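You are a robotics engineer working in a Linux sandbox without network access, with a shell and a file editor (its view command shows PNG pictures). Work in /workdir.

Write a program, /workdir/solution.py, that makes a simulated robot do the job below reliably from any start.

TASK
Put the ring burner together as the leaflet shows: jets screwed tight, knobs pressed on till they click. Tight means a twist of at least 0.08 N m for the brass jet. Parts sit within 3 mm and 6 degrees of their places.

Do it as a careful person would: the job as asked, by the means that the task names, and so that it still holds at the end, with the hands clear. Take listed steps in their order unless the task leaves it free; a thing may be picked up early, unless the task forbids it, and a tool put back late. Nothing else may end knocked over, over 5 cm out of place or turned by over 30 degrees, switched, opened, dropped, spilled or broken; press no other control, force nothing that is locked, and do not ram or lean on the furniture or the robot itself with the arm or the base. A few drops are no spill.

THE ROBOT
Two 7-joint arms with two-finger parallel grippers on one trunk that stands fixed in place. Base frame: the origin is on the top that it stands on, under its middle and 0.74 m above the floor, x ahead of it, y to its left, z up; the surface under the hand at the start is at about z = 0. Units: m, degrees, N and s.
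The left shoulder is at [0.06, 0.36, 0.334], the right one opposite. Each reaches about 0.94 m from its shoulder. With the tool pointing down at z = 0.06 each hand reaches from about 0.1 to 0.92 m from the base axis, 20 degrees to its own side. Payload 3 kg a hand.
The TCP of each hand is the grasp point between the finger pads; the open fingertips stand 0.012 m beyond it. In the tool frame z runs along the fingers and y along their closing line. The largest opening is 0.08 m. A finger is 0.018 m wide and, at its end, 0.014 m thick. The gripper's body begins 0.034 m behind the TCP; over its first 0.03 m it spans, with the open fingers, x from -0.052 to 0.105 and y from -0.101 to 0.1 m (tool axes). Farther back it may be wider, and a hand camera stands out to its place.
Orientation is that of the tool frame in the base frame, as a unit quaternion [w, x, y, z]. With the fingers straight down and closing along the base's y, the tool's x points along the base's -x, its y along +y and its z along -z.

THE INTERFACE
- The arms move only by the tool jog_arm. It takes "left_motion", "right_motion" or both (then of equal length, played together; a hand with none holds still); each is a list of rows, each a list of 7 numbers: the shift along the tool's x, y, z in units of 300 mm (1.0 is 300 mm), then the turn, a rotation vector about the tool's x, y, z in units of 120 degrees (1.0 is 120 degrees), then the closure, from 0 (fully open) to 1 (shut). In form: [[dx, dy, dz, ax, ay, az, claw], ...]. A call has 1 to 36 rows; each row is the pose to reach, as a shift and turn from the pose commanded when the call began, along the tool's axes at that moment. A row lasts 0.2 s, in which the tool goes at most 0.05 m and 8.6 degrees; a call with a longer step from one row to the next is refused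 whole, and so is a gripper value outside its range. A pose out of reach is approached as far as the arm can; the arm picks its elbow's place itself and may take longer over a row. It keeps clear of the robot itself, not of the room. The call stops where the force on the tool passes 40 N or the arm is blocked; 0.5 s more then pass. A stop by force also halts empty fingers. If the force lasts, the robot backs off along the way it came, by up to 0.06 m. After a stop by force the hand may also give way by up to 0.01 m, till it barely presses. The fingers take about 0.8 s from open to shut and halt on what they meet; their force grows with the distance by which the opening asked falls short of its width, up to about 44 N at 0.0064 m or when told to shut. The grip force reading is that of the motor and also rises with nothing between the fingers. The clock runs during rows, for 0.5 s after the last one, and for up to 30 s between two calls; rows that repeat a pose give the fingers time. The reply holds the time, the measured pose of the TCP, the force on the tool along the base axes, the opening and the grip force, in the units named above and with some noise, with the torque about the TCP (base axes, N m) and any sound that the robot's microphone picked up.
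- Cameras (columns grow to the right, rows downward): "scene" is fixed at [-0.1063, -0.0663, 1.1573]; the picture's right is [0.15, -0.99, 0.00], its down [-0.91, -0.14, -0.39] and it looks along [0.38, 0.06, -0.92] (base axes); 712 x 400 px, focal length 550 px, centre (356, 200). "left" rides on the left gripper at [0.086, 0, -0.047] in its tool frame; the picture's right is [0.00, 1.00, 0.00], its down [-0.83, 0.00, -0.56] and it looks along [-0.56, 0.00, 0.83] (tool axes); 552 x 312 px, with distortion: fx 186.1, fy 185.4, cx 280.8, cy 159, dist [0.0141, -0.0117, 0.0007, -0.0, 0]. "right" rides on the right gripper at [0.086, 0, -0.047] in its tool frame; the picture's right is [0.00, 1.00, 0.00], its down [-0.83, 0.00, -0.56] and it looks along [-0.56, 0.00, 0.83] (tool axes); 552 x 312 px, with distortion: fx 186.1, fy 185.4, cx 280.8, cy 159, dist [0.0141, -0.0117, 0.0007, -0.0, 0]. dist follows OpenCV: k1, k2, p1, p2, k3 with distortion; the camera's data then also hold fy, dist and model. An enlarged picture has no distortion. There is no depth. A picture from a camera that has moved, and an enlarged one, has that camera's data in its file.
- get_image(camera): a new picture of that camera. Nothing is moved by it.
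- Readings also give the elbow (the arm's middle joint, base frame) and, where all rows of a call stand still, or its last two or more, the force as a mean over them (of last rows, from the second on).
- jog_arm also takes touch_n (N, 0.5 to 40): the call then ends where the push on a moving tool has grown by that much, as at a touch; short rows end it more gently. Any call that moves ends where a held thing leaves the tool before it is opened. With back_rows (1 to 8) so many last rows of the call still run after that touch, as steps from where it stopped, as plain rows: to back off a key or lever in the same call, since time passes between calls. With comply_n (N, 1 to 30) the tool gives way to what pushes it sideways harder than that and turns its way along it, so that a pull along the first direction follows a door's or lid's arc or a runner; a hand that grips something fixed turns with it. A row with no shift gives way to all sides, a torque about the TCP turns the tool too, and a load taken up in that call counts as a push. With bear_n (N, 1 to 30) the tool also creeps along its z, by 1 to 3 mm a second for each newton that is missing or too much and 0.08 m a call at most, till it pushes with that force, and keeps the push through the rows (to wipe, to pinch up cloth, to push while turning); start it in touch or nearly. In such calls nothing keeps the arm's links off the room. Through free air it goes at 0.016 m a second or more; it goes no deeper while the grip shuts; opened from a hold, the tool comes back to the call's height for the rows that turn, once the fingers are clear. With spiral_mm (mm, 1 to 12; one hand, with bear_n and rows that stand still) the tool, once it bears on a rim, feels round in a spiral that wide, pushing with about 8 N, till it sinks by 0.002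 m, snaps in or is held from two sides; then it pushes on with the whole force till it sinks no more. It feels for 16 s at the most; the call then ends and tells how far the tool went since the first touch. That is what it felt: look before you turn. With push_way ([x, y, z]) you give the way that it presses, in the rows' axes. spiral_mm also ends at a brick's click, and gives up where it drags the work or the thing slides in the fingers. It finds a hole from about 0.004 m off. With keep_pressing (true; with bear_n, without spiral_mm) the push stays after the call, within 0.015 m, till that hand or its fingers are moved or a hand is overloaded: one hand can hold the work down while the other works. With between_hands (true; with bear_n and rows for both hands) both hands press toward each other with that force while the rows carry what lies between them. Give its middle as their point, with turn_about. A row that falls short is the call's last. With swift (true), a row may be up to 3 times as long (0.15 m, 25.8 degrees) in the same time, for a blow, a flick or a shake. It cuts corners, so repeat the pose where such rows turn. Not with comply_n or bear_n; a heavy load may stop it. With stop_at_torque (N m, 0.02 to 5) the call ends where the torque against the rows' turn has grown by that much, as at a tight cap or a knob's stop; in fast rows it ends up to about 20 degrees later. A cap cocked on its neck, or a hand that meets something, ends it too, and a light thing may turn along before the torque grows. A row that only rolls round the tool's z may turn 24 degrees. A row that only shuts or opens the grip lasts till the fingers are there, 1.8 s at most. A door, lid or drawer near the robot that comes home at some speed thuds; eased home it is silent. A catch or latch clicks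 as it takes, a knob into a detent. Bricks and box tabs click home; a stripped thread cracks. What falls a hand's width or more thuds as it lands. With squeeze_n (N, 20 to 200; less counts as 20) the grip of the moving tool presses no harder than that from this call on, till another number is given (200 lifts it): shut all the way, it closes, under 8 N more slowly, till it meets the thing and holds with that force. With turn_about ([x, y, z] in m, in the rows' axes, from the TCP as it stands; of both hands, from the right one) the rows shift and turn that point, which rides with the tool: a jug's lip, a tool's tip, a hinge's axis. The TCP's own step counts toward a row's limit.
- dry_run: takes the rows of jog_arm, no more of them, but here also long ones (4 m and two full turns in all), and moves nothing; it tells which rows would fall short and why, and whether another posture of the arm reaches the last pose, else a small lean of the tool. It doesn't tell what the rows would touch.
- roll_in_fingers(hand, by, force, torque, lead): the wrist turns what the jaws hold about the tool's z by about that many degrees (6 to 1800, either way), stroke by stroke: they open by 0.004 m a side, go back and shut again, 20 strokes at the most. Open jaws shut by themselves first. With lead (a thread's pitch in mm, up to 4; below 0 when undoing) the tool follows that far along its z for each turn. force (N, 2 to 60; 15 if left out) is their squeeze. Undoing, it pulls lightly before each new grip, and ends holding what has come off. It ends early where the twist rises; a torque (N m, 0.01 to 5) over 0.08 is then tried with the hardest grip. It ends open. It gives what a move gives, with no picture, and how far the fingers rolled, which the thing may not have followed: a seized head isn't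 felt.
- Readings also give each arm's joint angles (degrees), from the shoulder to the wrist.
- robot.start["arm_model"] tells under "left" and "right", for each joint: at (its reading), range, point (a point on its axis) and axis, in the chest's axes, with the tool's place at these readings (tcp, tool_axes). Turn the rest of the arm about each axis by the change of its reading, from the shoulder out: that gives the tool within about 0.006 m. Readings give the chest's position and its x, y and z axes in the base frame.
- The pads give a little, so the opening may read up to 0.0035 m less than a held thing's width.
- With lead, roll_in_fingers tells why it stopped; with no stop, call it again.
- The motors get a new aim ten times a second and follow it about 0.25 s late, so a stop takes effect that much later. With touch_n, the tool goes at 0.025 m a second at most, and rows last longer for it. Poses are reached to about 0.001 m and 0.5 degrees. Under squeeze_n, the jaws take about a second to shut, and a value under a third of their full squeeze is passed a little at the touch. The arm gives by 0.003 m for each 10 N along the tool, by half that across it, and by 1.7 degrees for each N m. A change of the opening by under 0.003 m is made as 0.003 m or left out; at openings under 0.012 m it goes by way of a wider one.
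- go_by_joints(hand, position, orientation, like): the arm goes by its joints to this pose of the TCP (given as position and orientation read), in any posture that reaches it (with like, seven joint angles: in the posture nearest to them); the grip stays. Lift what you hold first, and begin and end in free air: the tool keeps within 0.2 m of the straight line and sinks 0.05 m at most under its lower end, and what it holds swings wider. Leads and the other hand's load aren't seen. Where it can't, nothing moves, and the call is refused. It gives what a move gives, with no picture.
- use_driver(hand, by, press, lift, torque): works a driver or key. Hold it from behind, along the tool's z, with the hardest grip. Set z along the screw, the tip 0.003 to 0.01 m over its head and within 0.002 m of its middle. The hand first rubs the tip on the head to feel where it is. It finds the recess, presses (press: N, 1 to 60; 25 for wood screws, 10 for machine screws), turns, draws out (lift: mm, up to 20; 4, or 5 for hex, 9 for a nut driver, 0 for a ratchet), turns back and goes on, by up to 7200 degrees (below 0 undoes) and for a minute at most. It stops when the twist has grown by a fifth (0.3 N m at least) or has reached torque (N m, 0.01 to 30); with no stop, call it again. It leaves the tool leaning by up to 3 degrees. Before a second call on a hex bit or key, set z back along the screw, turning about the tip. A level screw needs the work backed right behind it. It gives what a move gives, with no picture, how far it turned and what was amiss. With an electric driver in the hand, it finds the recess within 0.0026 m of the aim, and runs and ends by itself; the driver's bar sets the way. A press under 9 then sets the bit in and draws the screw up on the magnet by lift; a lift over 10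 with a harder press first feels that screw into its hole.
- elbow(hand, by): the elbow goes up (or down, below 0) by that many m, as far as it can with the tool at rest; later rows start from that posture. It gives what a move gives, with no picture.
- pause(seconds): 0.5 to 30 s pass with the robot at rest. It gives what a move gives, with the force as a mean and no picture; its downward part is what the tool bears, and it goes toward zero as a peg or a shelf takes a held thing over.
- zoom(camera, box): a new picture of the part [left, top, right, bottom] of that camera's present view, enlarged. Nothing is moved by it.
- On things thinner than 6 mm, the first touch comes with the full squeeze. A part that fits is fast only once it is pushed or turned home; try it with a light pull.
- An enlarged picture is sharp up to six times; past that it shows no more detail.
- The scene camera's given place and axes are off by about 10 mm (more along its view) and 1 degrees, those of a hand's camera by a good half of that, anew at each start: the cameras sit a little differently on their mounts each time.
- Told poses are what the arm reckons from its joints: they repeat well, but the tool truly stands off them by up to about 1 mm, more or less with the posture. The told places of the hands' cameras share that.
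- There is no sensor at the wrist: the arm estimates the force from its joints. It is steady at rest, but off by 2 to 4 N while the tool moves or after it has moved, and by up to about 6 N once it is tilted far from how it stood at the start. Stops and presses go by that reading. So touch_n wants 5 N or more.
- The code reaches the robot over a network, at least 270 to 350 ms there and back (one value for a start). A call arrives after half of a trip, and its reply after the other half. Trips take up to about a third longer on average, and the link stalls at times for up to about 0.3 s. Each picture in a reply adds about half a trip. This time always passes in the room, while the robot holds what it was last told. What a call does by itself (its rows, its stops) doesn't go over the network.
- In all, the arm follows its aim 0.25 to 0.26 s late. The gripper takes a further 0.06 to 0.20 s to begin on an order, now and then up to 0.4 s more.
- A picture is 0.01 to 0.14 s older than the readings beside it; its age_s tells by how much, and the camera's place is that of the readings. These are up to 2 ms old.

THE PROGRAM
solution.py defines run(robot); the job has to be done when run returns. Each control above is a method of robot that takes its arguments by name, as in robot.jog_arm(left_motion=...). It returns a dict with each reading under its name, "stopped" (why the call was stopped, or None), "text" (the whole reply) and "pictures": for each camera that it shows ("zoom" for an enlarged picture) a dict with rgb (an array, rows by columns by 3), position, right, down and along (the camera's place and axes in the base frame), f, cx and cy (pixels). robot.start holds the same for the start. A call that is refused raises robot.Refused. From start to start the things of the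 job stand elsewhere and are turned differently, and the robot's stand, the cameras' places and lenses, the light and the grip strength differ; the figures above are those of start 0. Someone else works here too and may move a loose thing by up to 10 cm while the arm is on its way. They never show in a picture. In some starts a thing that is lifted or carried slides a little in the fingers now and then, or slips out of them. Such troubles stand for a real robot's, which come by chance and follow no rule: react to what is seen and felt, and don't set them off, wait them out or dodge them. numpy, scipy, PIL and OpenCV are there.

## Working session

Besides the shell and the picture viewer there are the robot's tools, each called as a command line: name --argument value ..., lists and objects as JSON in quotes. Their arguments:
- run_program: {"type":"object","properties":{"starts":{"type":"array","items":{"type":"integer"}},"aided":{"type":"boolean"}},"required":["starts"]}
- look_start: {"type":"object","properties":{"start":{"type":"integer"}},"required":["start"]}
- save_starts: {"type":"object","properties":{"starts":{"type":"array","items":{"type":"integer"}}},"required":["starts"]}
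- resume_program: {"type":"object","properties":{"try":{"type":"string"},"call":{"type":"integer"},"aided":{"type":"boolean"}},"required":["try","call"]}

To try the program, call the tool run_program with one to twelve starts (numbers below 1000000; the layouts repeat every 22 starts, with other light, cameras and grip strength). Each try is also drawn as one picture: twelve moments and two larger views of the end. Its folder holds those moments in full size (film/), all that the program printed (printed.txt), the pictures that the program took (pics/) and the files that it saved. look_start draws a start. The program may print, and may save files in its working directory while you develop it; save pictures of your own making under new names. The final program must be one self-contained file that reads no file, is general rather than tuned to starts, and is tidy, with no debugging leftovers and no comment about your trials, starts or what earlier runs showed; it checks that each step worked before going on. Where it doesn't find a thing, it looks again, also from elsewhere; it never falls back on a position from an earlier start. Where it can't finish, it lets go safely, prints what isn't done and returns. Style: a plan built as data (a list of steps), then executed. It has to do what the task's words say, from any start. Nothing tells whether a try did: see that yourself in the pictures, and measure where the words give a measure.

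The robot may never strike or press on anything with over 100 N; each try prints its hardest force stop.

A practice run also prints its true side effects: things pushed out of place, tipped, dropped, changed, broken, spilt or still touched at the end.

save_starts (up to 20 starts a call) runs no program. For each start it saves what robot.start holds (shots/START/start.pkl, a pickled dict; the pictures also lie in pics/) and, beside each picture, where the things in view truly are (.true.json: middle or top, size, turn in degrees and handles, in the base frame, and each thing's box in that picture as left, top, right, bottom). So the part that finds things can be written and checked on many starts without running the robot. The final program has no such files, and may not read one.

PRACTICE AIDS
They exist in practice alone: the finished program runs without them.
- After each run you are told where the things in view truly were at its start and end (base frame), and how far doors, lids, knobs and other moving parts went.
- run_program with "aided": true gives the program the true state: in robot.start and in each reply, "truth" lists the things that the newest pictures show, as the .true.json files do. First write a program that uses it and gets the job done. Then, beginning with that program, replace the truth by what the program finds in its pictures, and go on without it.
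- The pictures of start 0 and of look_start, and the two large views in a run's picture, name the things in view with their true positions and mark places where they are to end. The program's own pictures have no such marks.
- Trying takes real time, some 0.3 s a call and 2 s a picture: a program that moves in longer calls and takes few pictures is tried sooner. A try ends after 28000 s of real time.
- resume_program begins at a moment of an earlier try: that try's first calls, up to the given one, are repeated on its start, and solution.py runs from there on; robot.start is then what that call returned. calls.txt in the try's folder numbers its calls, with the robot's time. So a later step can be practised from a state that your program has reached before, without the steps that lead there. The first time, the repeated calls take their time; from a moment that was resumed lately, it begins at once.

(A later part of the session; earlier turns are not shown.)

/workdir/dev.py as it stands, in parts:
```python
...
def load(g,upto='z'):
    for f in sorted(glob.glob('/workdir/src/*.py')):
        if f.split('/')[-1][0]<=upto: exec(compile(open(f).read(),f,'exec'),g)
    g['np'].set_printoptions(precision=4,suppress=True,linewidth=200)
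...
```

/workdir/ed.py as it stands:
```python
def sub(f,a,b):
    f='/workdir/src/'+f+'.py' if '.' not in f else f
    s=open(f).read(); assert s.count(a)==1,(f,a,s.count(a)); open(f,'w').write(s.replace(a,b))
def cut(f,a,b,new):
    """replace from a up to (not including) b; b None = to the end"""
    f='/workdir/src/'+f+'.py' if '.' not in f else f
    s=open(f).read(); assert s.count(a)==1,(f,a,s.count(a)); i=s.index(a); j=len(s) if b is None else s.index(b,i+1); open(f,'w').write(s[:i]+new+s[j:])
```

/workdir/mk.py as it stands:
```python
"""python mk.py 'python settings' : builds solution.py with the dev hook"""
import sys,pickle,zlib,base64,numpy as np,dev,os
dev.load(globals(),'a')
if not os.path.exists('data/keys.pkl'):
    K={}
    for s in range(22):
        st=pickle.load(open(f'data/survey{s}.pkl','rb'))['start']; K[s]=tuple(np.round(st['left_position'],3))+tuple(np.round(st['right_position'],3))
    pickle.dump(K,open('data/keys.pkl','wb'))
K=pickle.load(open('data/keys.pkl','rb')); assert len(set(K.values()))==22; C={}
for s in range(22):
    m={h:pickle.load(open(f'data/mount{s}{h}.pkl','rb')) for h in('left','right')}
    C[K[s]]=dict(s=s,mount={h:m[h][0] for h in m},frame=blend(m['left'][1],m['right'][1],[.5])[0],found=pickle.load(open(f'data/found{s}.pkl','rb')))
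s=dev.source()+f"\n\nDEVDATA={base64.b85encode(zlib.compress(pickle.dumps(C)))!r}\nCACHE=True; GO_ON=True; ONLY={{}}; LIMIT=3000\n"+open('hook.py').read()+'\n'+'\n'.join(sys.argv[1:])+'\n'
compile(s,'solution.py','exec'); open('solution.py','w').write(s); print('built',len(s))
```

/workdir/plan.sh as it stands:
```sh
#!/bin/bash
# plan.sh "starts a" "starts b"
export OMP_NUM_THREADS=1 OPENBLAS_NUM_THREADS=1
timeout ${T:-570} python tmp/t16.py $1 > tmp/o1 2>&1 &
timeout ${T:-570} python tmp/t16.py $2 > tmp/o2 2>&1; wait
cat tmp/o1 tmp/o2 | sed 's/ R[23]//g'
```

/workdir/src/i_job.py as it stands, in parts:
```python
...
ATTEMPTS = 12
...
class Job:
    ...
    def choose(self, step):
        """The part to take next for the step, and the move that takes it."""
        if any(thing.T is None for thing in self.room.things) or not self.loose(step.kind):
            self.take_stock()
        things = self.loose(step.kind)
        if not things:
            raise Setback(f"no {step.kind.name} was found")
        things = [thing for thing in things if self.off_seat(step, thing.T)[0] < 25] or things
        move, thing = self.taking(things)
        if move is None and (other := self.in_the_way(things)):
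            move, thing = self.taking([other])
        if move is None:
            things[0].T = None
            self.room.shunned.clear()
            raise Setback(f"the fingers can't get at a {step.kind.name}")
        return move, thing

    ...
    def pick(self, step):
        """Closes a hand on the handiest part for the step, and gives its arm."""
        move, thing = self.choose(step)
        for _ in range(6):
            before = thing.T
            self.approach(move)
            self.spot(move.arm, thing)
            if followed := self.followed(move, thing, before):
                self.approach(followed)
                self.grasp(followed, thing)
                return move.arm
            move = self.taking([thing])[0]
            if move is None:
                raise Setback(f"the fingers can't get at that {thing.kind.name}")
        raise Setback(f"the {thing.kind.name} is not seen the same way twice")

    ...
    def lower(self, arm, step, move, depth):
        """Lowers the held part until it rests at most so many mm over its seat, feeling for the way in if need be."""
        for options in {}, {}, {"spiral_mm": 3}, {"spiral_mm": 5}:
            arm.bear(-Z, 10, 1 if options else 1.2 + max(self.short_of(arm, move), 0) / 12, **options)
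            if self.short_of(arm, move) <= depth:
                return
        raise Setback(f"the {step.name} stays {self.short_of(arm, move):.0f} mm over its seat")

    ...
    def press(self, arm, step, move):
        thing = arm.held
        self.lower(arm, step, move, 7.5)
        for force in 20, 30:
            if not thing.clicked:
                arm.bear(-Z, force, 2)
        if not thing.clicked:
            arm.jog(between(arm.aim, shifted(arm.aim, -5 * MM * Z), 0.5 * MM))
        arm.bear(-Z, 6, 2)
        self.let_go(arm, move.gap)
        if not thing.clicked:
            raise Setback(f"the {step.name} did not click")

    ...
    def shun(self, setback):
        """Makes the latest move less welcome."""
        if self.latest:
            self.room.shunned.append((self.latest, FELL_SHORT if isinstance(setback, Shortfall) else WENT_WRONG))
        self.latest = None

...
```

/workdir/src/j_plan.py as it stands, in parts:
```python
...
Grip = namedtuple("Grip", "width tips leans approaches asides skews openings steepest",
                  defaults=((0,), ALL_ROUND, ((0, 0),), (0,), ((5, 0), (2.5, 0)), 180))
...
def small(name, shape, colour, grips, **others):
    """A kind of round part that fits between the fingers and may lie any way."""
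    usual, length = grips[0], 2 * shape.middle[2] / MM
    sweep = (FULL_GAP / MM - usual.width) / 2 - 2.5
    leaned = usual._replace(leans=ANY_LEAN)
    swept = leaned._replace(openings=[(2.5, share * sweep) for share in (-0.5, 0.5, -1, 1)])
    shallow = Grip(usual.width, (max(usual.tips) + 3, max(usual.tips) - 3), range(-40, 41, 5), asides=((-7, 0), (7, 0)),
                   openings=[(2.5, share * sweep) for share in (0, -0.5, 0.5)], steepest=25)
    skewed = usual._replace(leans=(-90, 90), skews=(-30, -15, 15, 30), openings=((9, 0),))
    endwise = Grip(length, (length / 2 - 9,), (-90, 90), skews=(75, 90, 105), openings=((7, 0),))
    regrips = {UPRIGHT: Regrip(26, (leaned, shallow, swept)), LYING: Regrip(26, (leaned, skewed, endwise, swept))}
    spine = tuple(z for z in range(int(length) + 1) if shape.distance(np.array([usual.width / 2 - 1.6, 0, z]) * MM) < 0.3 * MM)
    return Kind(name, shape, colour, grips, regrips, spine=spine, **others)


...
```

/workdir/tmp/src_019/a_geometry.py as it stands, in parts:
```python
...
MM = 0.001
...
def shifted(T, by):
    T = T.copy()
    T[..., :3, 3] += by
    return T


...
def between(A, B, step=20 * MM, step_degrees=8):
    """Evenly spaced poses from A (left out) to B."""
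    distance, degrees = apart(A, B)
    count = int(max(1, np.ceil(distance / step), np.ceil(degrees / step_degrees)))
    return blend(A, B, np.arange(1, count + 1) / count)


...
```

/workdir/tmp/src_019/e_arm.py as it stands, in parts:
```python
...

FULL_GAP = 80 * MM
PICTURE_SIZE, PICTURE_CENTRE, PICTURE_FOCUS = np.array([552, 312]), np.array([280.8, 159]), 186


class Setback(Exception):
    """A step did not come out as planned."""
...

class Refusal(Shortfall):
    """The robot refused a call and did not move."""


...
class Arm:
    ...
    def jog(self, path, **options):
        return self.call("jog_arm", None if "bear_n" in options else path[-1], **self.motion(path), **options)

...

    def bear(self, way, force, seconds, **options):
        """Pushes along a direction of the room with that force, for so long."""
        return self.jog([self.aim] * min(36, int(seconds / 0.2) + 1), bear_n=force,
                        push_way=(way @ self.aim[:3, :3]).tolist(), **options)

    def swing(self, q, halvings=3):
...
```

```bash
cd /workdir && cat sec; for s in 33 34 35 37 38 39 40 41 42 43; do echo "== $s"; grep -n "bear_n" runs/019_start$s/log.txt | tail -9 | cut -c1-230; done
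```

```text
#!/bin/bash
# sec run start "step name" [maxlines] [skip]: log of a step
W=${W:-170} ./lg $1 $2 | awk -v n="$3" '/> fit_part/{on=index($0,n)} on' | tail -n +${5:-1} | head -${4:-60}
== 33
845: 659 1442.8   . jog_ l 11 {'bear_n': 10, 'push_way': [-0.0, 0.0, 1.0]} (237.9 -269.6 75.0) t0 F [-2, 1, 10] g31.0   
846: 660 1446.1   . jog_ l 6 {'bear_n': 10, 'push_way': [-0.0, 0.0, 1.0], 'spiral_mm': 3} (236.8 -268.4 65.5) t1 F [-4, 0, 4] g31.0  stopped in row 6 (left hand): it sank and bears again, or is held from two sides; the commanded p
847: 661 1449.2  . jog_ l 11 {'bear_n': 20, 'push_way': [0.01, 0.01, 1.0]} (236.6 -268.9 65.2) t1 F [-6, 8, 20] g31.0   
848: 662 1452.2  . jog_ l 11 {'bear_n': 30, 'push_way': [0.01, 0.01, 1.0]} (236.4 -268.5 64.1) t1 F [-6, 12, 28] g31.0   heard: snap
849: 663 1455.3  . jog_ l 11 {'bear_n': 6, 'push_way': [0.01, 0.01, 1.0]} (236.4 -268.5 64.1) t1 F [-3, 1, 5] g31.0   
922: 716 1561.0   . jog_ l 13 {'bear_n': 10, 'push_way': [-0.01, -0.01, 1.0]} (237.2 -201.3 62.3) t0 F [-3, 6, 11] g32.9   
923: 717 1564.0  . jog_ l 11 {'bear_n': 20, 'push_way': [-0.0, -0.01, 1.0]} (237.2 -201.4 62.2) t0 F [-3, 8, 21] g32.9   
924: 718 1567.1  . jog_ l 11 {'bear_n': 30, 'push_way': [-0.0, -0.0, 1.0]} (237.2 -201.0 60.3) t0 F [-7, 15, 31] g32.9   heard: snap
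925: 719 1570.1  . jog_ l 11 {'bear_n': 6, 'push_way': [-0.0, -0.0, 1.0]} (237.2 -201.0 60.3) t0 F [-3, 4, 6] g32.9   
== 34
764: 602 1325.9   . jog_ r 19 {'bear_n': 10, 'push_way': [0.26, -0.0, 0.97]} (460.8 -215.8 124.4) t15 F [-3, 2, 8] g10.1   
799: 627 1364.8   . jog_ r 19 {'bear_n': 10, 'push_way': [0.25, 0.0, 0.97]} (460.4 -54.8 124.9) t15 F [-1, -2, 8] g10.1   
839: 657 1421.8   . jog_ l 13 {'bear_n': 10, 'push_way': [0.0, -0.0, 1.0]} (235.6 -169.9 62.2) t0 F [-2, 6, 10] g32.9   
840: 658 1424.8  . jog_ l 11 {'bear_n': 20, 'push_way': [-0.0, 0.0, 1.0]} (235.7 -170.0 62.0) t0 F [-4, 9, 21] g32.9   
841: 659 1427.8  . jog_ l 11 {'bear_n': 30, 'push_way': [-0.0, 0.0, 1.0]} (235.7 -169.4 60.1) t0 F [-4, 16, 32] g32.9   heard: snap
842: 660 1430.8  . jog_ l 11 {'bear_n': 6, 'push_way': [-0.0, 0.0, 1.0]} (235.7 -169.4 60.1) t0 F [0, 4, 5] g32.9   
880: 688 1475.9   . jog_ l 13 {'bear_n': 10, 'push_way': [0.0, -0.0, 1.0]} (236.2 -101.1 70.1) t0 F [-4, 2, 11] g30.8   
881: 689 1478.9  . jog_ l 11 {'bear_n': 20, 'push_way': [0.01, -0.0, 1.0]} (235.7 -101.0 68.6) t0 F [-8, 7, 20] g30.8   heard: snap
882: 690 1481.9  . jog_ l 11 {'bear_n': 6, 'push_way': [0.01, -0.01, 1.0]} (235.7 -101.0 68.5) t1 F [-6, 1, 7] g30.8   
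== 35
864: 670 1459.3   . jog_ l 13 {'bear_n': 10, 'push_way': [-0.03, 0.01, 1.0]} (236.4 -169.9 70.9) t2 F [-1, 4, 10] g31.0   
865: 671 1462.4   . jog_ l 11 {'bear_n': 10, 'push_way': [-0.03, 0.01, 1.0]} (236.5 -169.9 70.9) t2 F [-1, 4, 10] g31.0   
866: 672 1465.0   . jog_ l 6 {'bear_n': 10, 'push_way': [-0.03, 0.01, 1.0], 'spiral_mm': 3} (236.3 -169.1 61.8) t2 F [0, 1, 2] g31.0  stopped in row 6 (left hand): it sank and bears again, or is held from two sides; the commanded 
867: 673 1468.0  . jog_ l 11 {'bear_n': 20, 'push_way': [-0.02, 0.03, 1.0]} (236.4 -169.5 61.2) t2 F [-3, 9, 20] g31.0   
868: 674 1471.0  . jog_ l 11 {'bear_n': 30, 'push_way': [-0.02, 0.03, 1.0]} (236.5 -169.4 60.6) t1 F [-3, 12, 30] g31.0   heard: snap
869: 675 1474.1  . jog_ l 11 {'bear_n': 6, 'push_way': [-0.01, 0.01, 1.0]} (236.5 -169.4 60.6) t1 F [0, 2, 6] g31.0   
942: 729 1580.3   . jog_ l 13 {'bear_n': 10, 'push_way': [-0.03, 0.0, 1.0]} (236.0 -101.3 62.5) t2 F [2, 3, 10] g31.6   
943: 730 1583.3  . jog_ l 11 {'bear_n': 20, 'push_way': [-0.03, 0.0, 1.0]} (236.1 -101.2 61.4) t2 F [0, 6, 19] g31.4   heard: snap
944: 731 1586.3  . jog_ l 11 {'bear_n': 6, 'push_way': [-0.03, -0.0, 1.0]} (236.1 -101.2 61.4) t1 F [2, 1, 8] g31.4   
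== 37
868: 681 1497.2  . jog_ l 11 {'bear_n': 20, 'push_way': [-0.26, -0.0, 0.96]} (234.6 -270.2 64.0) t15 F [-1, 11, 21] g32.0   
869: 682 1500.2  . jog_ l 11 {'bear_n': 30, 'push_way': [-0.27, -0.0, 0.96]} (233.7 -269.9 60.8) t15 F [-4, 15, 30] g31.0   heard: snap
870: 683 1503.2  . jog_ l 11 {'bear_n': 6, 'push_way': [-0.27, -0.0, 0.96]} (233.7 -269.9 60.9) t15 F [-2, 4, 6] g31.0   
941: 735 1603.5   . jog_ l 13 {'bear_n': 10, 'push_way': [-0.0, -0.0, 1.0]} (237.8 -202.9 70.5) t0 F [-1, 2, 9] g31.2   
942: 736 1606.5   . jog_ l 11 {'bear_n': 10, 'push_way': [-0.0, 0.0, 1.0]} (237.8 -202.9 70.4) t0 F [-2, 3, 11] g31.2   
943: 737 1609.5   . jog_ l 6 {'bear_n': 10, 'push_way': [-0.0, 0.0, 1.0], 'spiral_mm': 3} (235.9 -201.5 63.4) t1 F [0, 1, 2] g31.2  stopped in row 6 (left hand): it sank and bears again, or is held from two sides; the commanded po
944: 738 1612.5  . jog_ l 11 {'bear_n': 20, 'push_way': [0.02, 0.01, 1.0]} (235.7 -201.6 62.6) t2 F [-4, 10, 19] g31.2   
945: 739 1615.6  . jog_ l 11 {'bear_n': 30, 'push_way': [0.03, 0.01, 1.0]} (235.7 -201.3 59.0) t2 F [-5, 15, 30] g31.2   heard: snap
946: 740 1618.6  . jog_ l 11 {'bear_n': 6, 'push_way': [0.03, 0.01, 1.0]} (235.6 -201.3 59.0) t2 F [-2, 3, 5] g31.2   
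== 38
859: 705 1548.7   . jog_ r 19 {'bear_n': 10, 'push_way': [0.48, 0.0, 0.88]} (462.3 -52.2 125.9) t29 F [-1, -1, 7] g10.1   
898: 734 1604.0   . jog_ l 13 {'bear_n': 10, 'push_way': [0.22, -0.01, 0.98]} (236.4 -169.8 64.2) t13 F [0, 5, 11] g33.0   
899: 735 1606.9  . jog_ l 11 {'bear_n': 20, 'push_way': [0.22, -0.01, 0.97]} (235.9 -169.2 62.8) t13 F [-2, 11, 19] g33.0   heard: snap
900: 736 1609.9  . jog_ l 11 {'bear_n': 6, 'push_way': [0.22, -0.01, 0.97]} (235.9 -169.3 62.8) t13 F [-1, 6, 6] g33.0   
966: 783 1701.4   . jog_ l 13 {'bear_n': 10, 'push_way': [-0.0, -0.0, 1.0]} (237.3 -102.0 71.6) t0 F [-2, 5, 9] g32.3   
967: 784 1704.4   . jog_ l 11 {'bear_n': 10, 'push_way': [0.0, 0.0, 1.0]} (237.4 -102.0 71.5) t0 F [-2, 5, 9] g32.3   
968: 785 1707.4   . jog_ l 6 {'bear_n': 10, 'push_way': [0.0, 0.0, 1.0], 'spiral_mm': 3} (237.2 -101.7 62.7) t1 F [-1, 3, 4] g32.1  stopped in row 6 (left hand): it sank and bears again, or is held from two sides; the commanded po
969: 786 1710.5  . jog_ l 11 {'bear_n': 20, 'push_way': [0.01, 0.01, 1.0]} (237.0 -101.5 60.9) t1 F [-3, 8, 20] g31.9   heard: snap
970: 787 1713.5  . jog_ l 11 {'bear_n': 6, 'push_way': [0.02, 0.01, 1.0]} (237.1 -101.5 60.9) t1 F [-1, 3, 7] g31.9   
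== 39
934: 760 1684.7   . jog_ l 19 {'bear_n': 10, 'push_way': [-0.03, 0.0, 1.0]} (461.0 -115.9 123.5) t2 F [1, 2, 7] g10.0   
975: 790 1744.2   . jog_ r 19 {'bear_n': 10, 'push_way': [0.49, 0.01, 0.87]} (462.5 46.7 125.3) t30 F [-2, -1, 9] g10.0   
1013: 818 1801.4   . jog_ l 13 {'bear_n': 10, 'push_way': [-0.03, 0.02, 1.0]} (236.4 -69.7 61.8) t2 F [-1, 3, 9] g31.6   
1014: 819 1804.5  . jog_ l 11 {'bear_n': 20, 'push_way': [-0.02, 0.02, 1.0]} (236.4 -69.9 61.7) t2 F [-3, 6, 20] g31.6   
1015: 820 1807.5  . jog_ l 11 {'bear_n': 30, 'push_way': [-0.02, 0.02, 1.0]} (235.9 -69.4 60.2) t2 F [-5, 9, 31] g31.6   heard: snap
1016: 821 1810.5  . jog_ l 11 {'bear_n': 6, 'push_way': [-0.02, 0.02, 1.0]} (235.9 -69.4 60.3) t2 F [-1, 1, 7] g31.6   
1056: 851 1865.5   . jog_ r 13 {'bear_n': 10, 'push_way': [-0.0, 0.01, 1.0]} (236.5 -0.5 61.8) t0 F [-2, 1, 10] g32.7   
1057: 852 1868.5  . jog_ r 11 {'bear_n': 20, 'push_way': [0.0, 0.0, 1.0]} (235.9 -0.7 60.7) t0 F [-5, -2, 21] g32.7   heard: snap
1058: 853 1871.5  . jog_ r 11 {'bear_n': 6, 'push_way': [0.0, 0.0, 1.0]} (236.0 -0.7 60.7) t0 F [-3, 2, 7] g32.7   
== 40
841: 655 1477.6   . jog_ l 13 {'bear_n': 10, 'push_way': [0.0, 0.0, 1.0]} (236.3 -269.7 66.0) t0 F [1, 6, 9] g33.0   
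842: 656 1480.7  . jog_ l 11 {'bear_n': 20, 'push_way': [0.0, 0.0, 1.0]} (236.0 -269.3 65.0) t0 F [-2, 13, 20] g33.0   heard: snap
843: 657 1483.7  . jog_ l 11 {'bear_n': 6, 'push_way': [0.0, 0.0, 1.0]} (236.0 -269.4 65.0) t0 F [0, 6, 5] g33.0   
915: 709 1587.9   . jog_ l 13 {'bear_n': 10, 'push_way': [-0.02, -0.01, 1.0]} (236.9 -202.3 70.7) t1 F [-1, 3, 8] g30.9   
916: 710 1591.0   . jog_ l 11 {'bear_n': 10, 'push_way': [-0.01, -0.01, 1.0]} (236.9 -202.3 70.6) t1 F [-1, 3, 9] g30.9   
917: 711 1594.0   . jog_ l 6 {'bear_n': 10, 'push_way': [-0.01, -0.01, 1.0], 'spiral_mm': 3} (235.8 -201.5 61.9) t0 F [1, 3, 1] g30.9  stopped in row 6 (left hand): it sank and bears again, or is held from two sides; the commanded
918: 712 1597.0  . jog_ l 11 {'bear_n': 20, 'push_way': [0.01, -0.0, 1.0]} (235.5 -202.0 61.5) t1 F [-1, 11, 19] g30.9   
919: 713 1600.0  . jog_ l 11 {'bear_n': 30, 'push_way': [0.01, -0.0, 1.0]} (235.7 -201.5 60.4) t1 F [-2, 16, 29] g30.9   heard: snap
920: 714 1603.1  . jog_ l 11 {'bear_n': 6, 'push_way': [0.01, 0.0, 1.0]} (235.7 -201.6 60.4) t0 F [0, 7, 8] g30.9   
== 41
801: 734 1564.7   . jog_ l 19 {'bear_n': 10, 'push_way': [-0.0, -0.0, 1.0]} (301.5 144.2 122.5) t0 F [-2, 0, 8] g9.9   
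836: 759 1604.5   . jog_ l 19 {'bear_n': 10, 'push_way': [-0.01, 0.01, 1.0]} (460.7 -15.7 123.0) t0 F [-4, 3, 8] g9.9   
871: 784 1644.6   . jog_ l 19 {'bear_n': 10, 'push_way': [-0.01, 0.0, 1.0]} (460.4 144.6 122.2) t1 F [-3, 2, 8] g9.9   
912: 814 1698.5   . jog_ l 13 {'bear_n': 10, 'push_way': [-0.03, -0.01, 1.0]} (236.1 30.2 61.6) t2 F [2, 2, 6] g32.3   
913: 815 1701.5  . jog_ l 11 {'bear_n': 20, 'push_way': [-0.02, -0.01, 1.0]} (236.2 30.7 60.5) t2 F [1, 6, 19] g32.3   heard: snap
914: 816 1704.5  . jog_ l 11 {'bear_n': 6, 'push_way': [-0.02, -0.01, 1.0]} (236.2 30.7 60.5) t2 F [3, 2, 6] g32.3   
954: 846 1756.7   . jog_ l 13 {'bear_n': 10, 'push_way': [0.21, -0.01, 0.98]} (235.7 99.4 63.6) t12 F [-5, 0, 8] g31.6   
955: 847 1759.8  . jog_ l 11 {'bear_n': 20, 'push_way': [0.21, -0.01, 0.98]} (235.0 99.4 61.6) t12 F [-5, 2, 21] g31.3   heard: snap
956: 848 1762.8  . jog_ l 11 {'bear_n': 6, 'push_way': [0.21, -0.01, 0.98]} (235.1 99.4 61.6) t12 F [-2, 2, 4] g31.3   
== 42
953: 737 1669.4  . jog_ l 11 {'bear_n': 6, 'push_way': [0.22, 0.01, 0.98]} (235.9 -69.3 65.9) t13 F [-1, 1, 4] g31.0   stops so far: 1, the hardest at 42 N
974: 750 1694.2   . jog_ l 8 {'bear_n': 10, 'push_way': [-0.0, 0.01, 1.0]} (237.4 -69.5 63.3) t1 F [-2, 0, 10] g32.8   stops so far: 1, the hardest at 42 N
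975: 751 1697.3  . jog_ l 11 {'bear_n': 20, 'push_way': [-0.01, 0.01, 1.0]} (237.4 -70.0 63.1) t1 F [-1, 3, 20] g32.8   stops so far: 1, the hardest at 42 N
976: 752 1700.4  . jog_ l 11 {'bear_n': 30, 'push_way': [-0.01, 0.01, 1.0]} (237.2 -69.3 62.1) t1 F [-2, 8, 30] g32.8   heard: snap stops so far: 1, the hardest at 42 N
977: 753 1703.5  . jog_ l 11 {'bear_n': 6, 'push_way': [-0.0, 0.01, 1.0]} (237.2 -69.3 62.1) t1 F [-1, 1, 6] g32.8   stops so far: 1, the hardest at 42 N
1016: 782 1752.9   . jog_ r 13 {'bear_n': 10, 'push_way': [0.0, -0.0, 1.0]} (236.6 -1.0 61.3) t0 F [-3, -2, 10] g32.8   heard: snap stops so far: 1, the hardest at 42 N
1017: 783 1756.0  . jog_ r 11 {'bear_n': 6, 'push_way': [0.0, -0.01, 1.0]} (236.6 -1.0 61.2) t0 F [-3, -2, 8] g32.8   stops so far: 1, the hardest at 42 N
1050: 808 1809.4   . jog_ l 7 {'bear_n': 10, 'push_way': [0.0, 0.0, 1.0]} (236.4 -1.1 60.9) t0 F [-2, 1, 8] g32.8   stops so far: 1, the hardest at 42 N
1051: 809 1812.5  . jog_ l 11 {'bear_n': 6, 'push_way': [0.0, 0.0, 1.0]} (236.4 -1.1 60.9) t0 F [-2, 0, 6] g32.8   stops so far: 1, the hardest at 42 N
== 43
705: 574 1301.0   . jog_ l 19 {'bear_n': 10, 'push_way': [-0.02, -0.01, 1.0]} (301.2 -166.0 123.9) t1 F [-2, 4, 7] g9.9   
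742: 600 1347.3   . jog_ l 19 {'bear_n': 10, 'push_way': [0.01, -0.01, 1.0]} (300.9 -6.2 122.7) t1 F [-3, 4, 10] g9.9   
783: 630 1403.5   . jog_ r 19 {'bear_n': 10, 'push_way': [0.26, 0.0, 0.97]} (461.6 -165.3 124.8) t15 F [-2, -1, 10] g9.9   
823: 659 1452.5   . jog_ r 19 {'bear_n': 10, 'push_way': [0.5, -0.0, 0.87]} (461.5 -3.0 125.7) t30 F [-3, -2, 10] g9.9   
863: 689 1511.0   . jog_ l 13 {'bear_n': 10, 'push_way': [0.0, -0.0, 1.0]} (237.2 -119.7 62.5) t0 F [-2, 2, 10] g33.0   
864: 690 1514.1  . jog_ l 11 {'bear_n': 20, 'push_way': [0.0, 0.0, 1.0]} (236.7 -119.3 61.6) t0 F [-4, 9, 21] g33.0   heard: snap
865: 691 1517.2  . jog_ l 11 {'bear_n': 6, 'push_way': [0.0, 0.0, 1.0]} (236.8 -119.3 61.6) t0 F [-2, 3, 6] g33.0   
1044: 899 1900.5   . jog_ r 13 {'bear_n': 10, 'push_way': [-0.01, -0.01, 1.0]} (236.7 -51.0 60.7) t1 F [-4, -4, 12] g32.6   heard: snap
1045: 900 1903.6  . jog_ r 11 {'bear_n': 6, 'push_way': [-0.01, -0.0, 1.0]} (236.7 -50.9 60.7) t1 F [-2, -2, 6] g32.3   
```

```bash
cd /workdir && W=210 ./lg 019 42 728 756; echo; W=190 ./lg 019 42 783 812 | grep -v "^.*go_b" | head -50
```

```text
729 1648.6 = frame share 0.47/405
729 1648.6 = seat off (1.0 -0.3 -0.8)
730 1652.1 . jog_ l 1 (237.0 -68.6 93.5) t12 F [-1, -2, 0] g32.2 
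732 1654.2 . jog_ l 4 (236.8 -68.2 75.0) t12 F [-1, -1, 0] g32.2 
732 1654.2 > lower right knob
733 1657.7 . jog_ l 13 {'bear_n': 10, 'push_way': [0.21, -0.0, 0.98]} (235.9 -69.1 66.7) t12 F [-4, 4, 9] g31.3 
734 1660.8 . jog_ l 11 {'bear_n': 20, 'push_way': [0.21, 0.0, 0.98]} (235.9 -69.2 66.5) t12 F [-5, 9, 22] g31.0 
735 1663.9 . jog_ l 11 {'bear_n': 30, 'push_way': [0.21, 0.0, 0.98]} (235.9 -69.3 66.3) t13 F [-6, 9, 29] g31.0 
736 1666.2 . jog_ l 10 (235.9 -69.3 66.2) t13 F [-1, -1, -1] g31.0 stopped in row 7 (left hand): the force on the tool passed its limit at 42 N stopped in row 7 (left hand): the force on the tool passed its lim
737 1669.4 . jog_ l 11 {'bear_n': 6, 'push_way': [0.22, 0.01, 0.98]} (235.9 -69.3 65.9) t13 F [-1, 1, 4] g31.0
737 1669.4 > let_go
738 1671.3 . jog_ l 1 (235.9 -69.3 65.9) t13 F [0, -2, -1] g41.2
739 1673.0 . jog_ l 4 (231.6 -67.6 85.2) t13 F [-2, 0, 0] g41.2
740 1674.9 . jog_ l 5 (230.8 -68.4 127.3) t13 F [-1, -1, -1] g41.2
740 1674.9 ! the right knob did not click
740 1674.9 < cpu fit_part 9
740 1674.9 > fit_part right knob
740 1674.9 = plan left cost 6.9 final (237.2 -69.7 65.3) tilt -1 gap 44 q [-37, 10, -29, 145, 12, 26, -92]
741 1677.3 . jog_ l 4 (244.7 -106.1 183.6) t13 F [-2, 0, -1] g41.2
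742 1678.9 . jog_ l 1 (244.5 -106.1 183.1) t13 F [-2, 0, 0] g44.1
743 1680.8 . go_b l (236.9 -68.9 183.1) t1 F [0, 0, 0] g44.1 q61,0,6,145,0,35,84 off26
744 1682.8 . jog_ l 5 (236.9 -69.1 120.8) t1 F [0, -1, -1] g44.1
745 1682.8 = spot (236.6 -69.3 48.7) t0.5 
745 1682.8 > grasp
746 1686.2 . jog_ l 1 (235.8 -68.2 117.8) t0 F [1, -2, 1] g44.1
748 1689.9 . jog_ l 12 {'touch_n': 10} (236.6 -68.8 63.1) t0 F [0, 0, 0] g44.1
749 1691.7 . jog_ l 1 (237.2 -69.0 63.4) t1 F [0, 0, 3] g32.8
749 1691.7 > lower right knob
750 1694.2 . jog_ l 8 {'bear_n': 10, 'push_way': [-0.0, 0.01, 1.0]} (237.4 -69.5 63.3) t1 F [-2, 0, 10] g32.8
751 1697.3 . jog_ l 11 {'bear_n': 20, 'push_way': [-0.01, 0.01, 1.0]} (237.4 -70.0 63.1) t1 F [-1, 3, 20] g32.8
752 1700.4 . jog_ l 11 {'bear_n': 30, 'push_way': [-0.01, 0.01, 1.0]} (237.2 -69.3 62.1) t1 F [-2, 8, 30] g32.8 heard: snap
753 1703.5 . jog_ l 11 {'bear_n': 6, 'push_way': [-0.0, 0.01, 1.0]} (237.2 -69.3 62.1) t1 F [-1, 1, 6] g32.8
753 1703.5 > let_go
754 1705.2 . jog_ l 1 (237.2 -69.3 62.1) t1 F [-1, -1, 1] g43.8
755 1706.9 . jog_ l 4 (236.8 -68.9 82.8) t1 F [-1, -1, 0] g43.8
756 1708.6 . jog_ l 4 (236.2 -69.0 122.4) t1 F [-3, -2, -2] g43.8
756 1708.6 > check right knob

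783 1756.0 . jog_ r 11 {'bear_n': 6, 'push_way': [0.0, -0.01, 1.0]} (236.6 -1.0 61.2) t0 F [-3, -2, 8] g32.8
783 1756.0 > let_go
784 1758.0 . jog_ r 1 (236.6 -1.0 61.2) t0 F [0, 2, 1] g40.6
785 1759.7 . jog_ r 4 (237.1 -1.3 81.5) t0 F [2, 0, -1] g40.6
786 1761.7 . jog_ r 5 (236.7 -1.1 123.2) t0 F [0, 0, -2] g40.6
786 1761.7 > check left knob
788 1761.7 = frame share 0.32/282
788 1761.7 = seat off (3.1 0.6 -7.2)
790 1766.0 . jog_ r 3 (236.5 -2.0 182.6) t0 F [2, 0, -1] g40.6
791 1767.5 . jog_ r 1 (236.6 -1.9 182.3) t0 F [1, 0, -1] g79.8
793 1771.0 . jog_ r 2 (170.5 60.2 161.7) t0 F [0, 1, 0] g79.8
795 1774.2 . jog_ r 2 (170.2 60.0 182.5) t0 F [1, 0, -1] g79.8
797 1780.4 ! the left knob does not sit right
797 1780.4 = check (-0.3 -0.1 -0.2) (236.6 -0.9 45.8) t0.7 
797 1780.4 ! the left knob does not sit right
797 1780.4 > fit_part left knob
797 1780.4 = plan left cost 7.8 final (236.5 -0.8 59.8) tilt -1 gap 44 q [-32, 2, -32, 156, 5, 21, -53]
802 1798.0 . jog_ l 6 (236.2 0.3 114.7) t1 F [-1, 0, 0] g43.8
803 1798.0 = spot (236.7 -1.0 46.9) t0.2 
803 1798.0 > grasp
804 1801.8 . jog_ l 1 (236.1 -0.8 115.8) t0 F [0, 0, 1] g43.8
806 1805.2 . jog_ l 11 {'touch_n': 10} (236.9 -0.8 60.6) t0 F [-1, -1, 1] g43.8
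807 1807.0 . jog_ l 1 (236.4 -1.1 60.9) t0 F [-1, -1, 2] g32.8
807 1807.0 > lower left knob
808 1809.4 . jog_ l 7 {'bear_n': 10, 'push_way': [0.0, 0.0, 1.0]} (236.4 -1.1 60.9) t0 F [-2, 1, 8] g32.8
809 1812.5 . jog_ l 11 {'bear_n': 6, 'push_way': [0.0, 0.0, 1.0]} (236.4 -1.1 60.9) t0 F [-2, 0, 6] g32.8
809 1812.5 > let_go
810 1814.0 . jog_ l 1 (236.3 -1.1 59.1) t0 F [-1, -1, 1] g43.8
811 1815.8 . jog_ l 4 (236.5 -1.2 81.3) t0 F [-2, 0, -1] g43.8
812 1817.5 . jog_ l 4 (236.5 -1.3 121.0) t0 F [0, 0, 1] g43.8
812 1817.5 > check left knob
```

```bash
cd /workdir && cat > tmp/e1.py <<'EOF'
from ed import *
sub('j_plan','''    shallow = Grip(usual.width, (max(usual.tips) + 3, max(usual.tips) - 3), range(-40, 41, 5), asides=((-7, 0), (7, 0)),
                   openings=[(2.5, share * sweep) for share in (0, -0.5, 0.5)], steepest=25)
''','''    shallow = Grip(usual.width, [tip for tip in range(max(usual.tips) - 6, max(usual.tips) + 7, 3) if tip > 0],
                   range(-40, 41, 5), asides=[(x, 0) for x in range(-6, 7, 3)],
                   openings=[(2.5, share * sweep) for share in (0, -0.5, 0.5)], steepest=50)
''')
sub('e_arm','''class Refusal(Shortfall):''','''class Cramp(Setback):
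    """No grip has room enough."""


class Refusal(Shortfall):''')
sub('e_arm','''    def bear(self, way, force, seconds, **options):
        """Pushes along a direction of the room with that force, for so long."""
        return self.jog([self.aim] * min(36, int(seconds / 0.2) + 1), bear_n=force,
                        push_way=(way @ self.aim[:3, :3]).tolist(), **options)
''','''    def bear(self, force, seconds, aside=0, **options):
        """Pushes down with that force for so long, with the aim shifted aside."""
        return self.jog([shifted(self.aim, aside)] * min(36, int(seconds / 0.2) + 1), bear_n=force,
                        push_way=(-Z @ self.aim[:3, :3]).tolist(), **options)
''')
sub('e_arm','''FULL_GAP = 80 * MM
''','''FULL_GAP = 80 * MM
SIDEWAYS_GIVE = 0.15 * MM       # for each newton
''')
sub('i_job','''arm.bear(-Z, 10, 1 if options''','''arm.bear(10, 1 if options''')
sub('i_job','''        thing = arm.held
        self.lower(arm, step, move, 7.5)
        for force in 20, 30:
            if not thing.clicked:
                arm.bear(-Z, force, 2)
        if not thing.clicked:
            arm.jog(between(arm.aim, shifted(arm.aim, -5 * MM * Z), 0.5 * MM))
        arm.bear(-Z, 6, 2)
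''','''        """Presses harder and harder until the part clicks, yielding to what pushes the hand sideways."""
        thing, yielded = arm.held, np.zeros(3)
        self.lower(arm, step, move, 7.5)
        for force in 20, 30, 30:
            if not thing.clicked:
                aside = SIDEWAYS_GIVE * arm.force * (1, 1, 0)
                arm.bear(force, 2, aside)
                yielded += aside
        if not thing.clicked:
            arm.jog(between(arm.aim, shifted(arm.aim, -5 * MM * Z), 0.5 * MM))
        arm.bear(6, 2, -yielded)
''')
sub('i_job','''raise Setback(f"the fingers can't get at a {step.kind.name}")''','''raise Cramp(f"the fingers can't get at a {step.kind.name}")''')
sub('i_job','''raise Setback(f"the fingers can't get at that {thing.kind.name}")''','''raise Cramp(f"the fingers can't get at that {thing.kind.name}")''')
sub('i_job','''        """Makes the latest move less welcome."""
        if self.latest:
''','''        """Makes the latest move less welcome, and tight grips more so where no other is left."""
        if isinstance(setback, Cramp):
            self.room.daring = min(self.room.daring + 1.5, 3)
        if self.latest:
''')
sub('i_job','''        self.room.shunned.clear()
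        for attempt in range(ATTEMPTS):''','''        self.room.shunned, self.room.daring = [], 0
        for attempt in range(ATTEMPTS):''')
EOF
python tmp/e1.py; grep -n "bear(" src/*.py; grep -n "def shifted" -A6 src/a_geometry.py; cat tmp/s1 tmp/s2 | tail -15; ps aux | grep t10 | head -3
```

```text
src/e_arm.py:101:    def bear(self, force, seconds, aside=0, **options):
src/i_job.py:345:            arm.bear(10, 1 if options else 1.2 + max(self.short_of(arm, move), 0) / 12, **options)
src/i_job.py:381:                arm.bear(force, 2, aside)
src/i_job.py:385:        arm.bear(6, 2, -yielded)
67:def shifted(T, by):
68-    T = T.copy()
69-    T[..., :3, 3] += by
70-    return T
71-
72-
73-def turned(T, R, about):
6 19 103s 
7 19 112s 
8 19 114s 
9 19 121s SUPPORT [ 0.296 -0.397  0.01 ] t1 | pan support 5.1mm t1/0
11 19 80s 
15 19 84s 
12 19 77s 
13 19 71s 
14 19 73s 
16 19 74s 
17 19 93s 
18 19 121s 
19 19 115s jet ?[ 0.389 -0.13   0.018] t101
20 18 123s 
21 19 93s 
agent     6848  0.0  0.0   4320  2684 ?        S    07:54   0:00 grep t10
```

```bash
cd /workdir && export OMP_NUM_THREADS=1 OPENBLAS_NUM_THREADS=1; python - <<'EOF'
import pickle,numpy as np
for s in range(22):
    a=pickle.load(open(f'data/found{s}.pkl','rb')); b=pickle.load(open(f'tmp/found_old/found{s}.pkl','rb'))
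    for k in a:
        for T in a[k]:
            if not b[k]: print(s,k,'new only'); continue
            U=min(b[k],key=lambda U:np.linalg.norm(U[:3,3]-T[:3,3])); d=np.linalg.norm(U[:3,3]-T[:3,3])*1000; an=np.degrees(np.arccos(np.clip(U[:3,2]@T[:3,2],-1,1)))
            if d>2.5 or an>5: print(s,k,T[:3,3].round(3),f'{d:.1f}mm {an:.0f}deg tilt {np.degrees(np.arccos(T[2,2])):.0f} was {np.degrees(np.arccos(U[2,2])):.0f}')
        if len(a[k])!=len(b[k]): print(s,k,len(a[k]),len(b[k]))
EOF
grep -n "= spot" runs/019_start41/log.txt | head -5; grep -n "= spot" runs/019_start42/log.txt | head -5
```

```text
0 collar [0.293 0.407 0.009] 5.0mm 25deg tilt 25 was 0
16 collar [0.241 0.219 0.009] 9.2mm 19deg tilt 0 was 19
21 knob [ 0.188 -0.385  0.011] 10.6mm 63deg tilt 44 was 25
71: 147  280.4  = spot (450.4 -104.2 18.9) t88.5 err (-1.2 -3.0 0.2) true tilt 90
96: 166  314.6   = spot (343.7 -141.6 12.0) t0.1 err (-0.3 -0.5 2.0) true tilt 0
107: 174  332.7  = spot (345.1 -141.1 10.8) t0.3 err (1.1 -0.0 0.8) true tilt 0
146: 202  451.1  = spot (459.5 -149.7 19.4) t88.9 no truth near
169: 219  483.8   = spot (344.8 -161.2 12.1) t0.1 no truth near
53:  80  153.8  = spot (335.6 -204.8 18.9) t90.5 no truth near
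73:  94  183.2   = spot (382.0 -189.0 19.0) t90.6 no truth near
82:  99  208.0  = spot (381.8 -192.2 19.1) t88.6 no truth near
105: 116  245.4   = spot (499.5 163.3 12.1) t0.1 no truth near
117: 127  268.1  = spot (430.0 208.5 9.9) t0.0 no truth near
```

```bash
cd /workdir && ./plan.sh "14 21" "11 16"
```

```text
Traceback (most recent call last):
  File "/workdir/tmp/t16.py", line 1, in <module>
    exec(open('/workdir/vdev.py').read())
    ~~~~^^^^^^^^^^^^^^^^^^^^^^^^^^^^^^^^^
  File "<string>", line 2, in <module>
  File "/workdir/dev.py", line 7, in load
    if f.split('/')[-1][0]<=upto: exec(compile(open(f).read(),f,'exec'),g)
                                  ~~~~^^^^^^^^^^^^^^^^^^^^^^^^^^^^^^^^^^^^
  File "/workdir/src/j_plan.py", line 67, in <module>
    small("flame cap", CAP, "brass", (Grip(56, (5.5,)),), entry=5, stop=1.5, slack=3),
    ~~~~~^^^^^^^^^^^^^^^^^^^^^^^^^^^^^^^^^^^^^^^^^^^^^^^^^^^^^^^^^^^^^^^^^^^^^^^^^^^^
  File "/workdir/src/j_plan.py", line 42, in small
    shallow = Grip(usual.width, [tip for tip in range(max(usual.tips) - 6, max(usual.tips) + 7, 3) if tip > 0],
                                                ~~~~~^^^^^^^^^^^^^^^^^^^^^^^^^^^^^^^^^^^^^^^^^^^^^
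TypeError: 'float' object cannot be interpreted as an integer
Traceback (most recent call last):
  File "/workdir/tmp/t16.py", line 1, in <module>
    exec(open('/workdir/vdev.py').read())
    ~~~~^^^^^^^^^^^^^^^^^^^^^^^^^^^^^^^^^
  File "<string>", line 2, in <module>
  File "/workdir/dev.py", line 7, in load
    if f.split('/')[-1][0]<=upto: exec(compile(open(f).read(),f,'exec'),g)
                                  ~~~~^^^^^^^^^^^^^^^^^^^^^^^^^^^^^^^^^^^^
  File "/workdir/src/j_plan.py", line 67, in <module>
    small("flame cap", CAP, "brass", (Grip(56, (5.5,)),), entry=5, stop=1.5, slack=3),
    ~~~~~^^^^^^^^^^^^^^^^^^^^^^^^^^^^^^^^^^^^^^^^^^^^^^^^^^^^^^^^^^^^^^^^^^^^^^^^^^^^
  File "/workdir/src/j_plan.py", line 42, in small
    shallow = Grip(usual.width, [tip for tip in range(max(usual.tips) - 6, max(usual.tips) + 7, 3) if tip > 0],
                                                ~~~~~^^^^^^^^^^^^^^^^^^^^^^^^^^^^^^^^^^^^^^^^^^^^^
TypeError: 'float' object cannot be interpreted as an integer
```

```bash
cd /workdir && python - <<'EOF'
from ed import *
sub('j_plan','[tip for tip in range(max(usual.tips) - 6, max(usual.tips) + 7, 3) if tip > 0]','[tip for tip in max(usual.tips) + np.arange(-6, 7, 3) if tip > 0]')
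EOF
./plan.sh "14 21" "11 16"
```

```text
== 14 121s jet r22/t28 down0 r5|jet r23/t25 down0 r6|jet r122/t47 down90 r26/t35 down0 l3|tube l4|tube r5|tube r5|collar r5|collar r6/t23|collar l10/t15|cup l4|er ring l4|me ring r4|ame cap r3|support r12/t15|support r13/t15|support r11/t16|support r11/t16|knob r17/t25 down0 l8/t15 31s|knob l22/t21 down0 l5
== 21 83s jet l23/t14 down0 l8|jet l26/t36 down0 l4|jet l28/t35 down0 l3|tube r4|tube r3|tube r4|collar r3|collar r10/t15|collar r12/t14|cup r3|er ring r5|me ring r3|ame cap r3|support l8|support l12|support r11/t16|support r12/t30|knob l7|knob r126/t53 down90 r26/t15 down0 r5 30s
== 11 90s jet r6|jet r25/t18 down0 r6|jet r29/t36 down0 l4|tube l4|tube r4|tube r3|collar r4|collar l8|collar r9/t15|cup l4|er ring l4|me ring r3|ame cap l4|support r13/t16|support r13/t15|support r11/t15|support r11/t15|knob r20/t40 down0 l10|knob l22/t15
== 16 62s jet r26/t22 down0 r5|jet l32/t23 SWEEP down0 r4|jet r35/t37 SWEEP down0 r5|tube r2|tube r6/t15|tube r11/t30|collar r5|collar r5|collar r9/t15|cup l7|er ring l4|me ring r3|ame cap r3|support l13|support r11/t15|support r11/t15|support r12/t14|knob l8/t15|knob l18/t25 down0 l7
```

```bash
cd /workdir && python mk.py "LIMIT=9000; CACHE=False; GO_ON=True" && cp -r src tmp/src_020
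```

```text
built 178355
```

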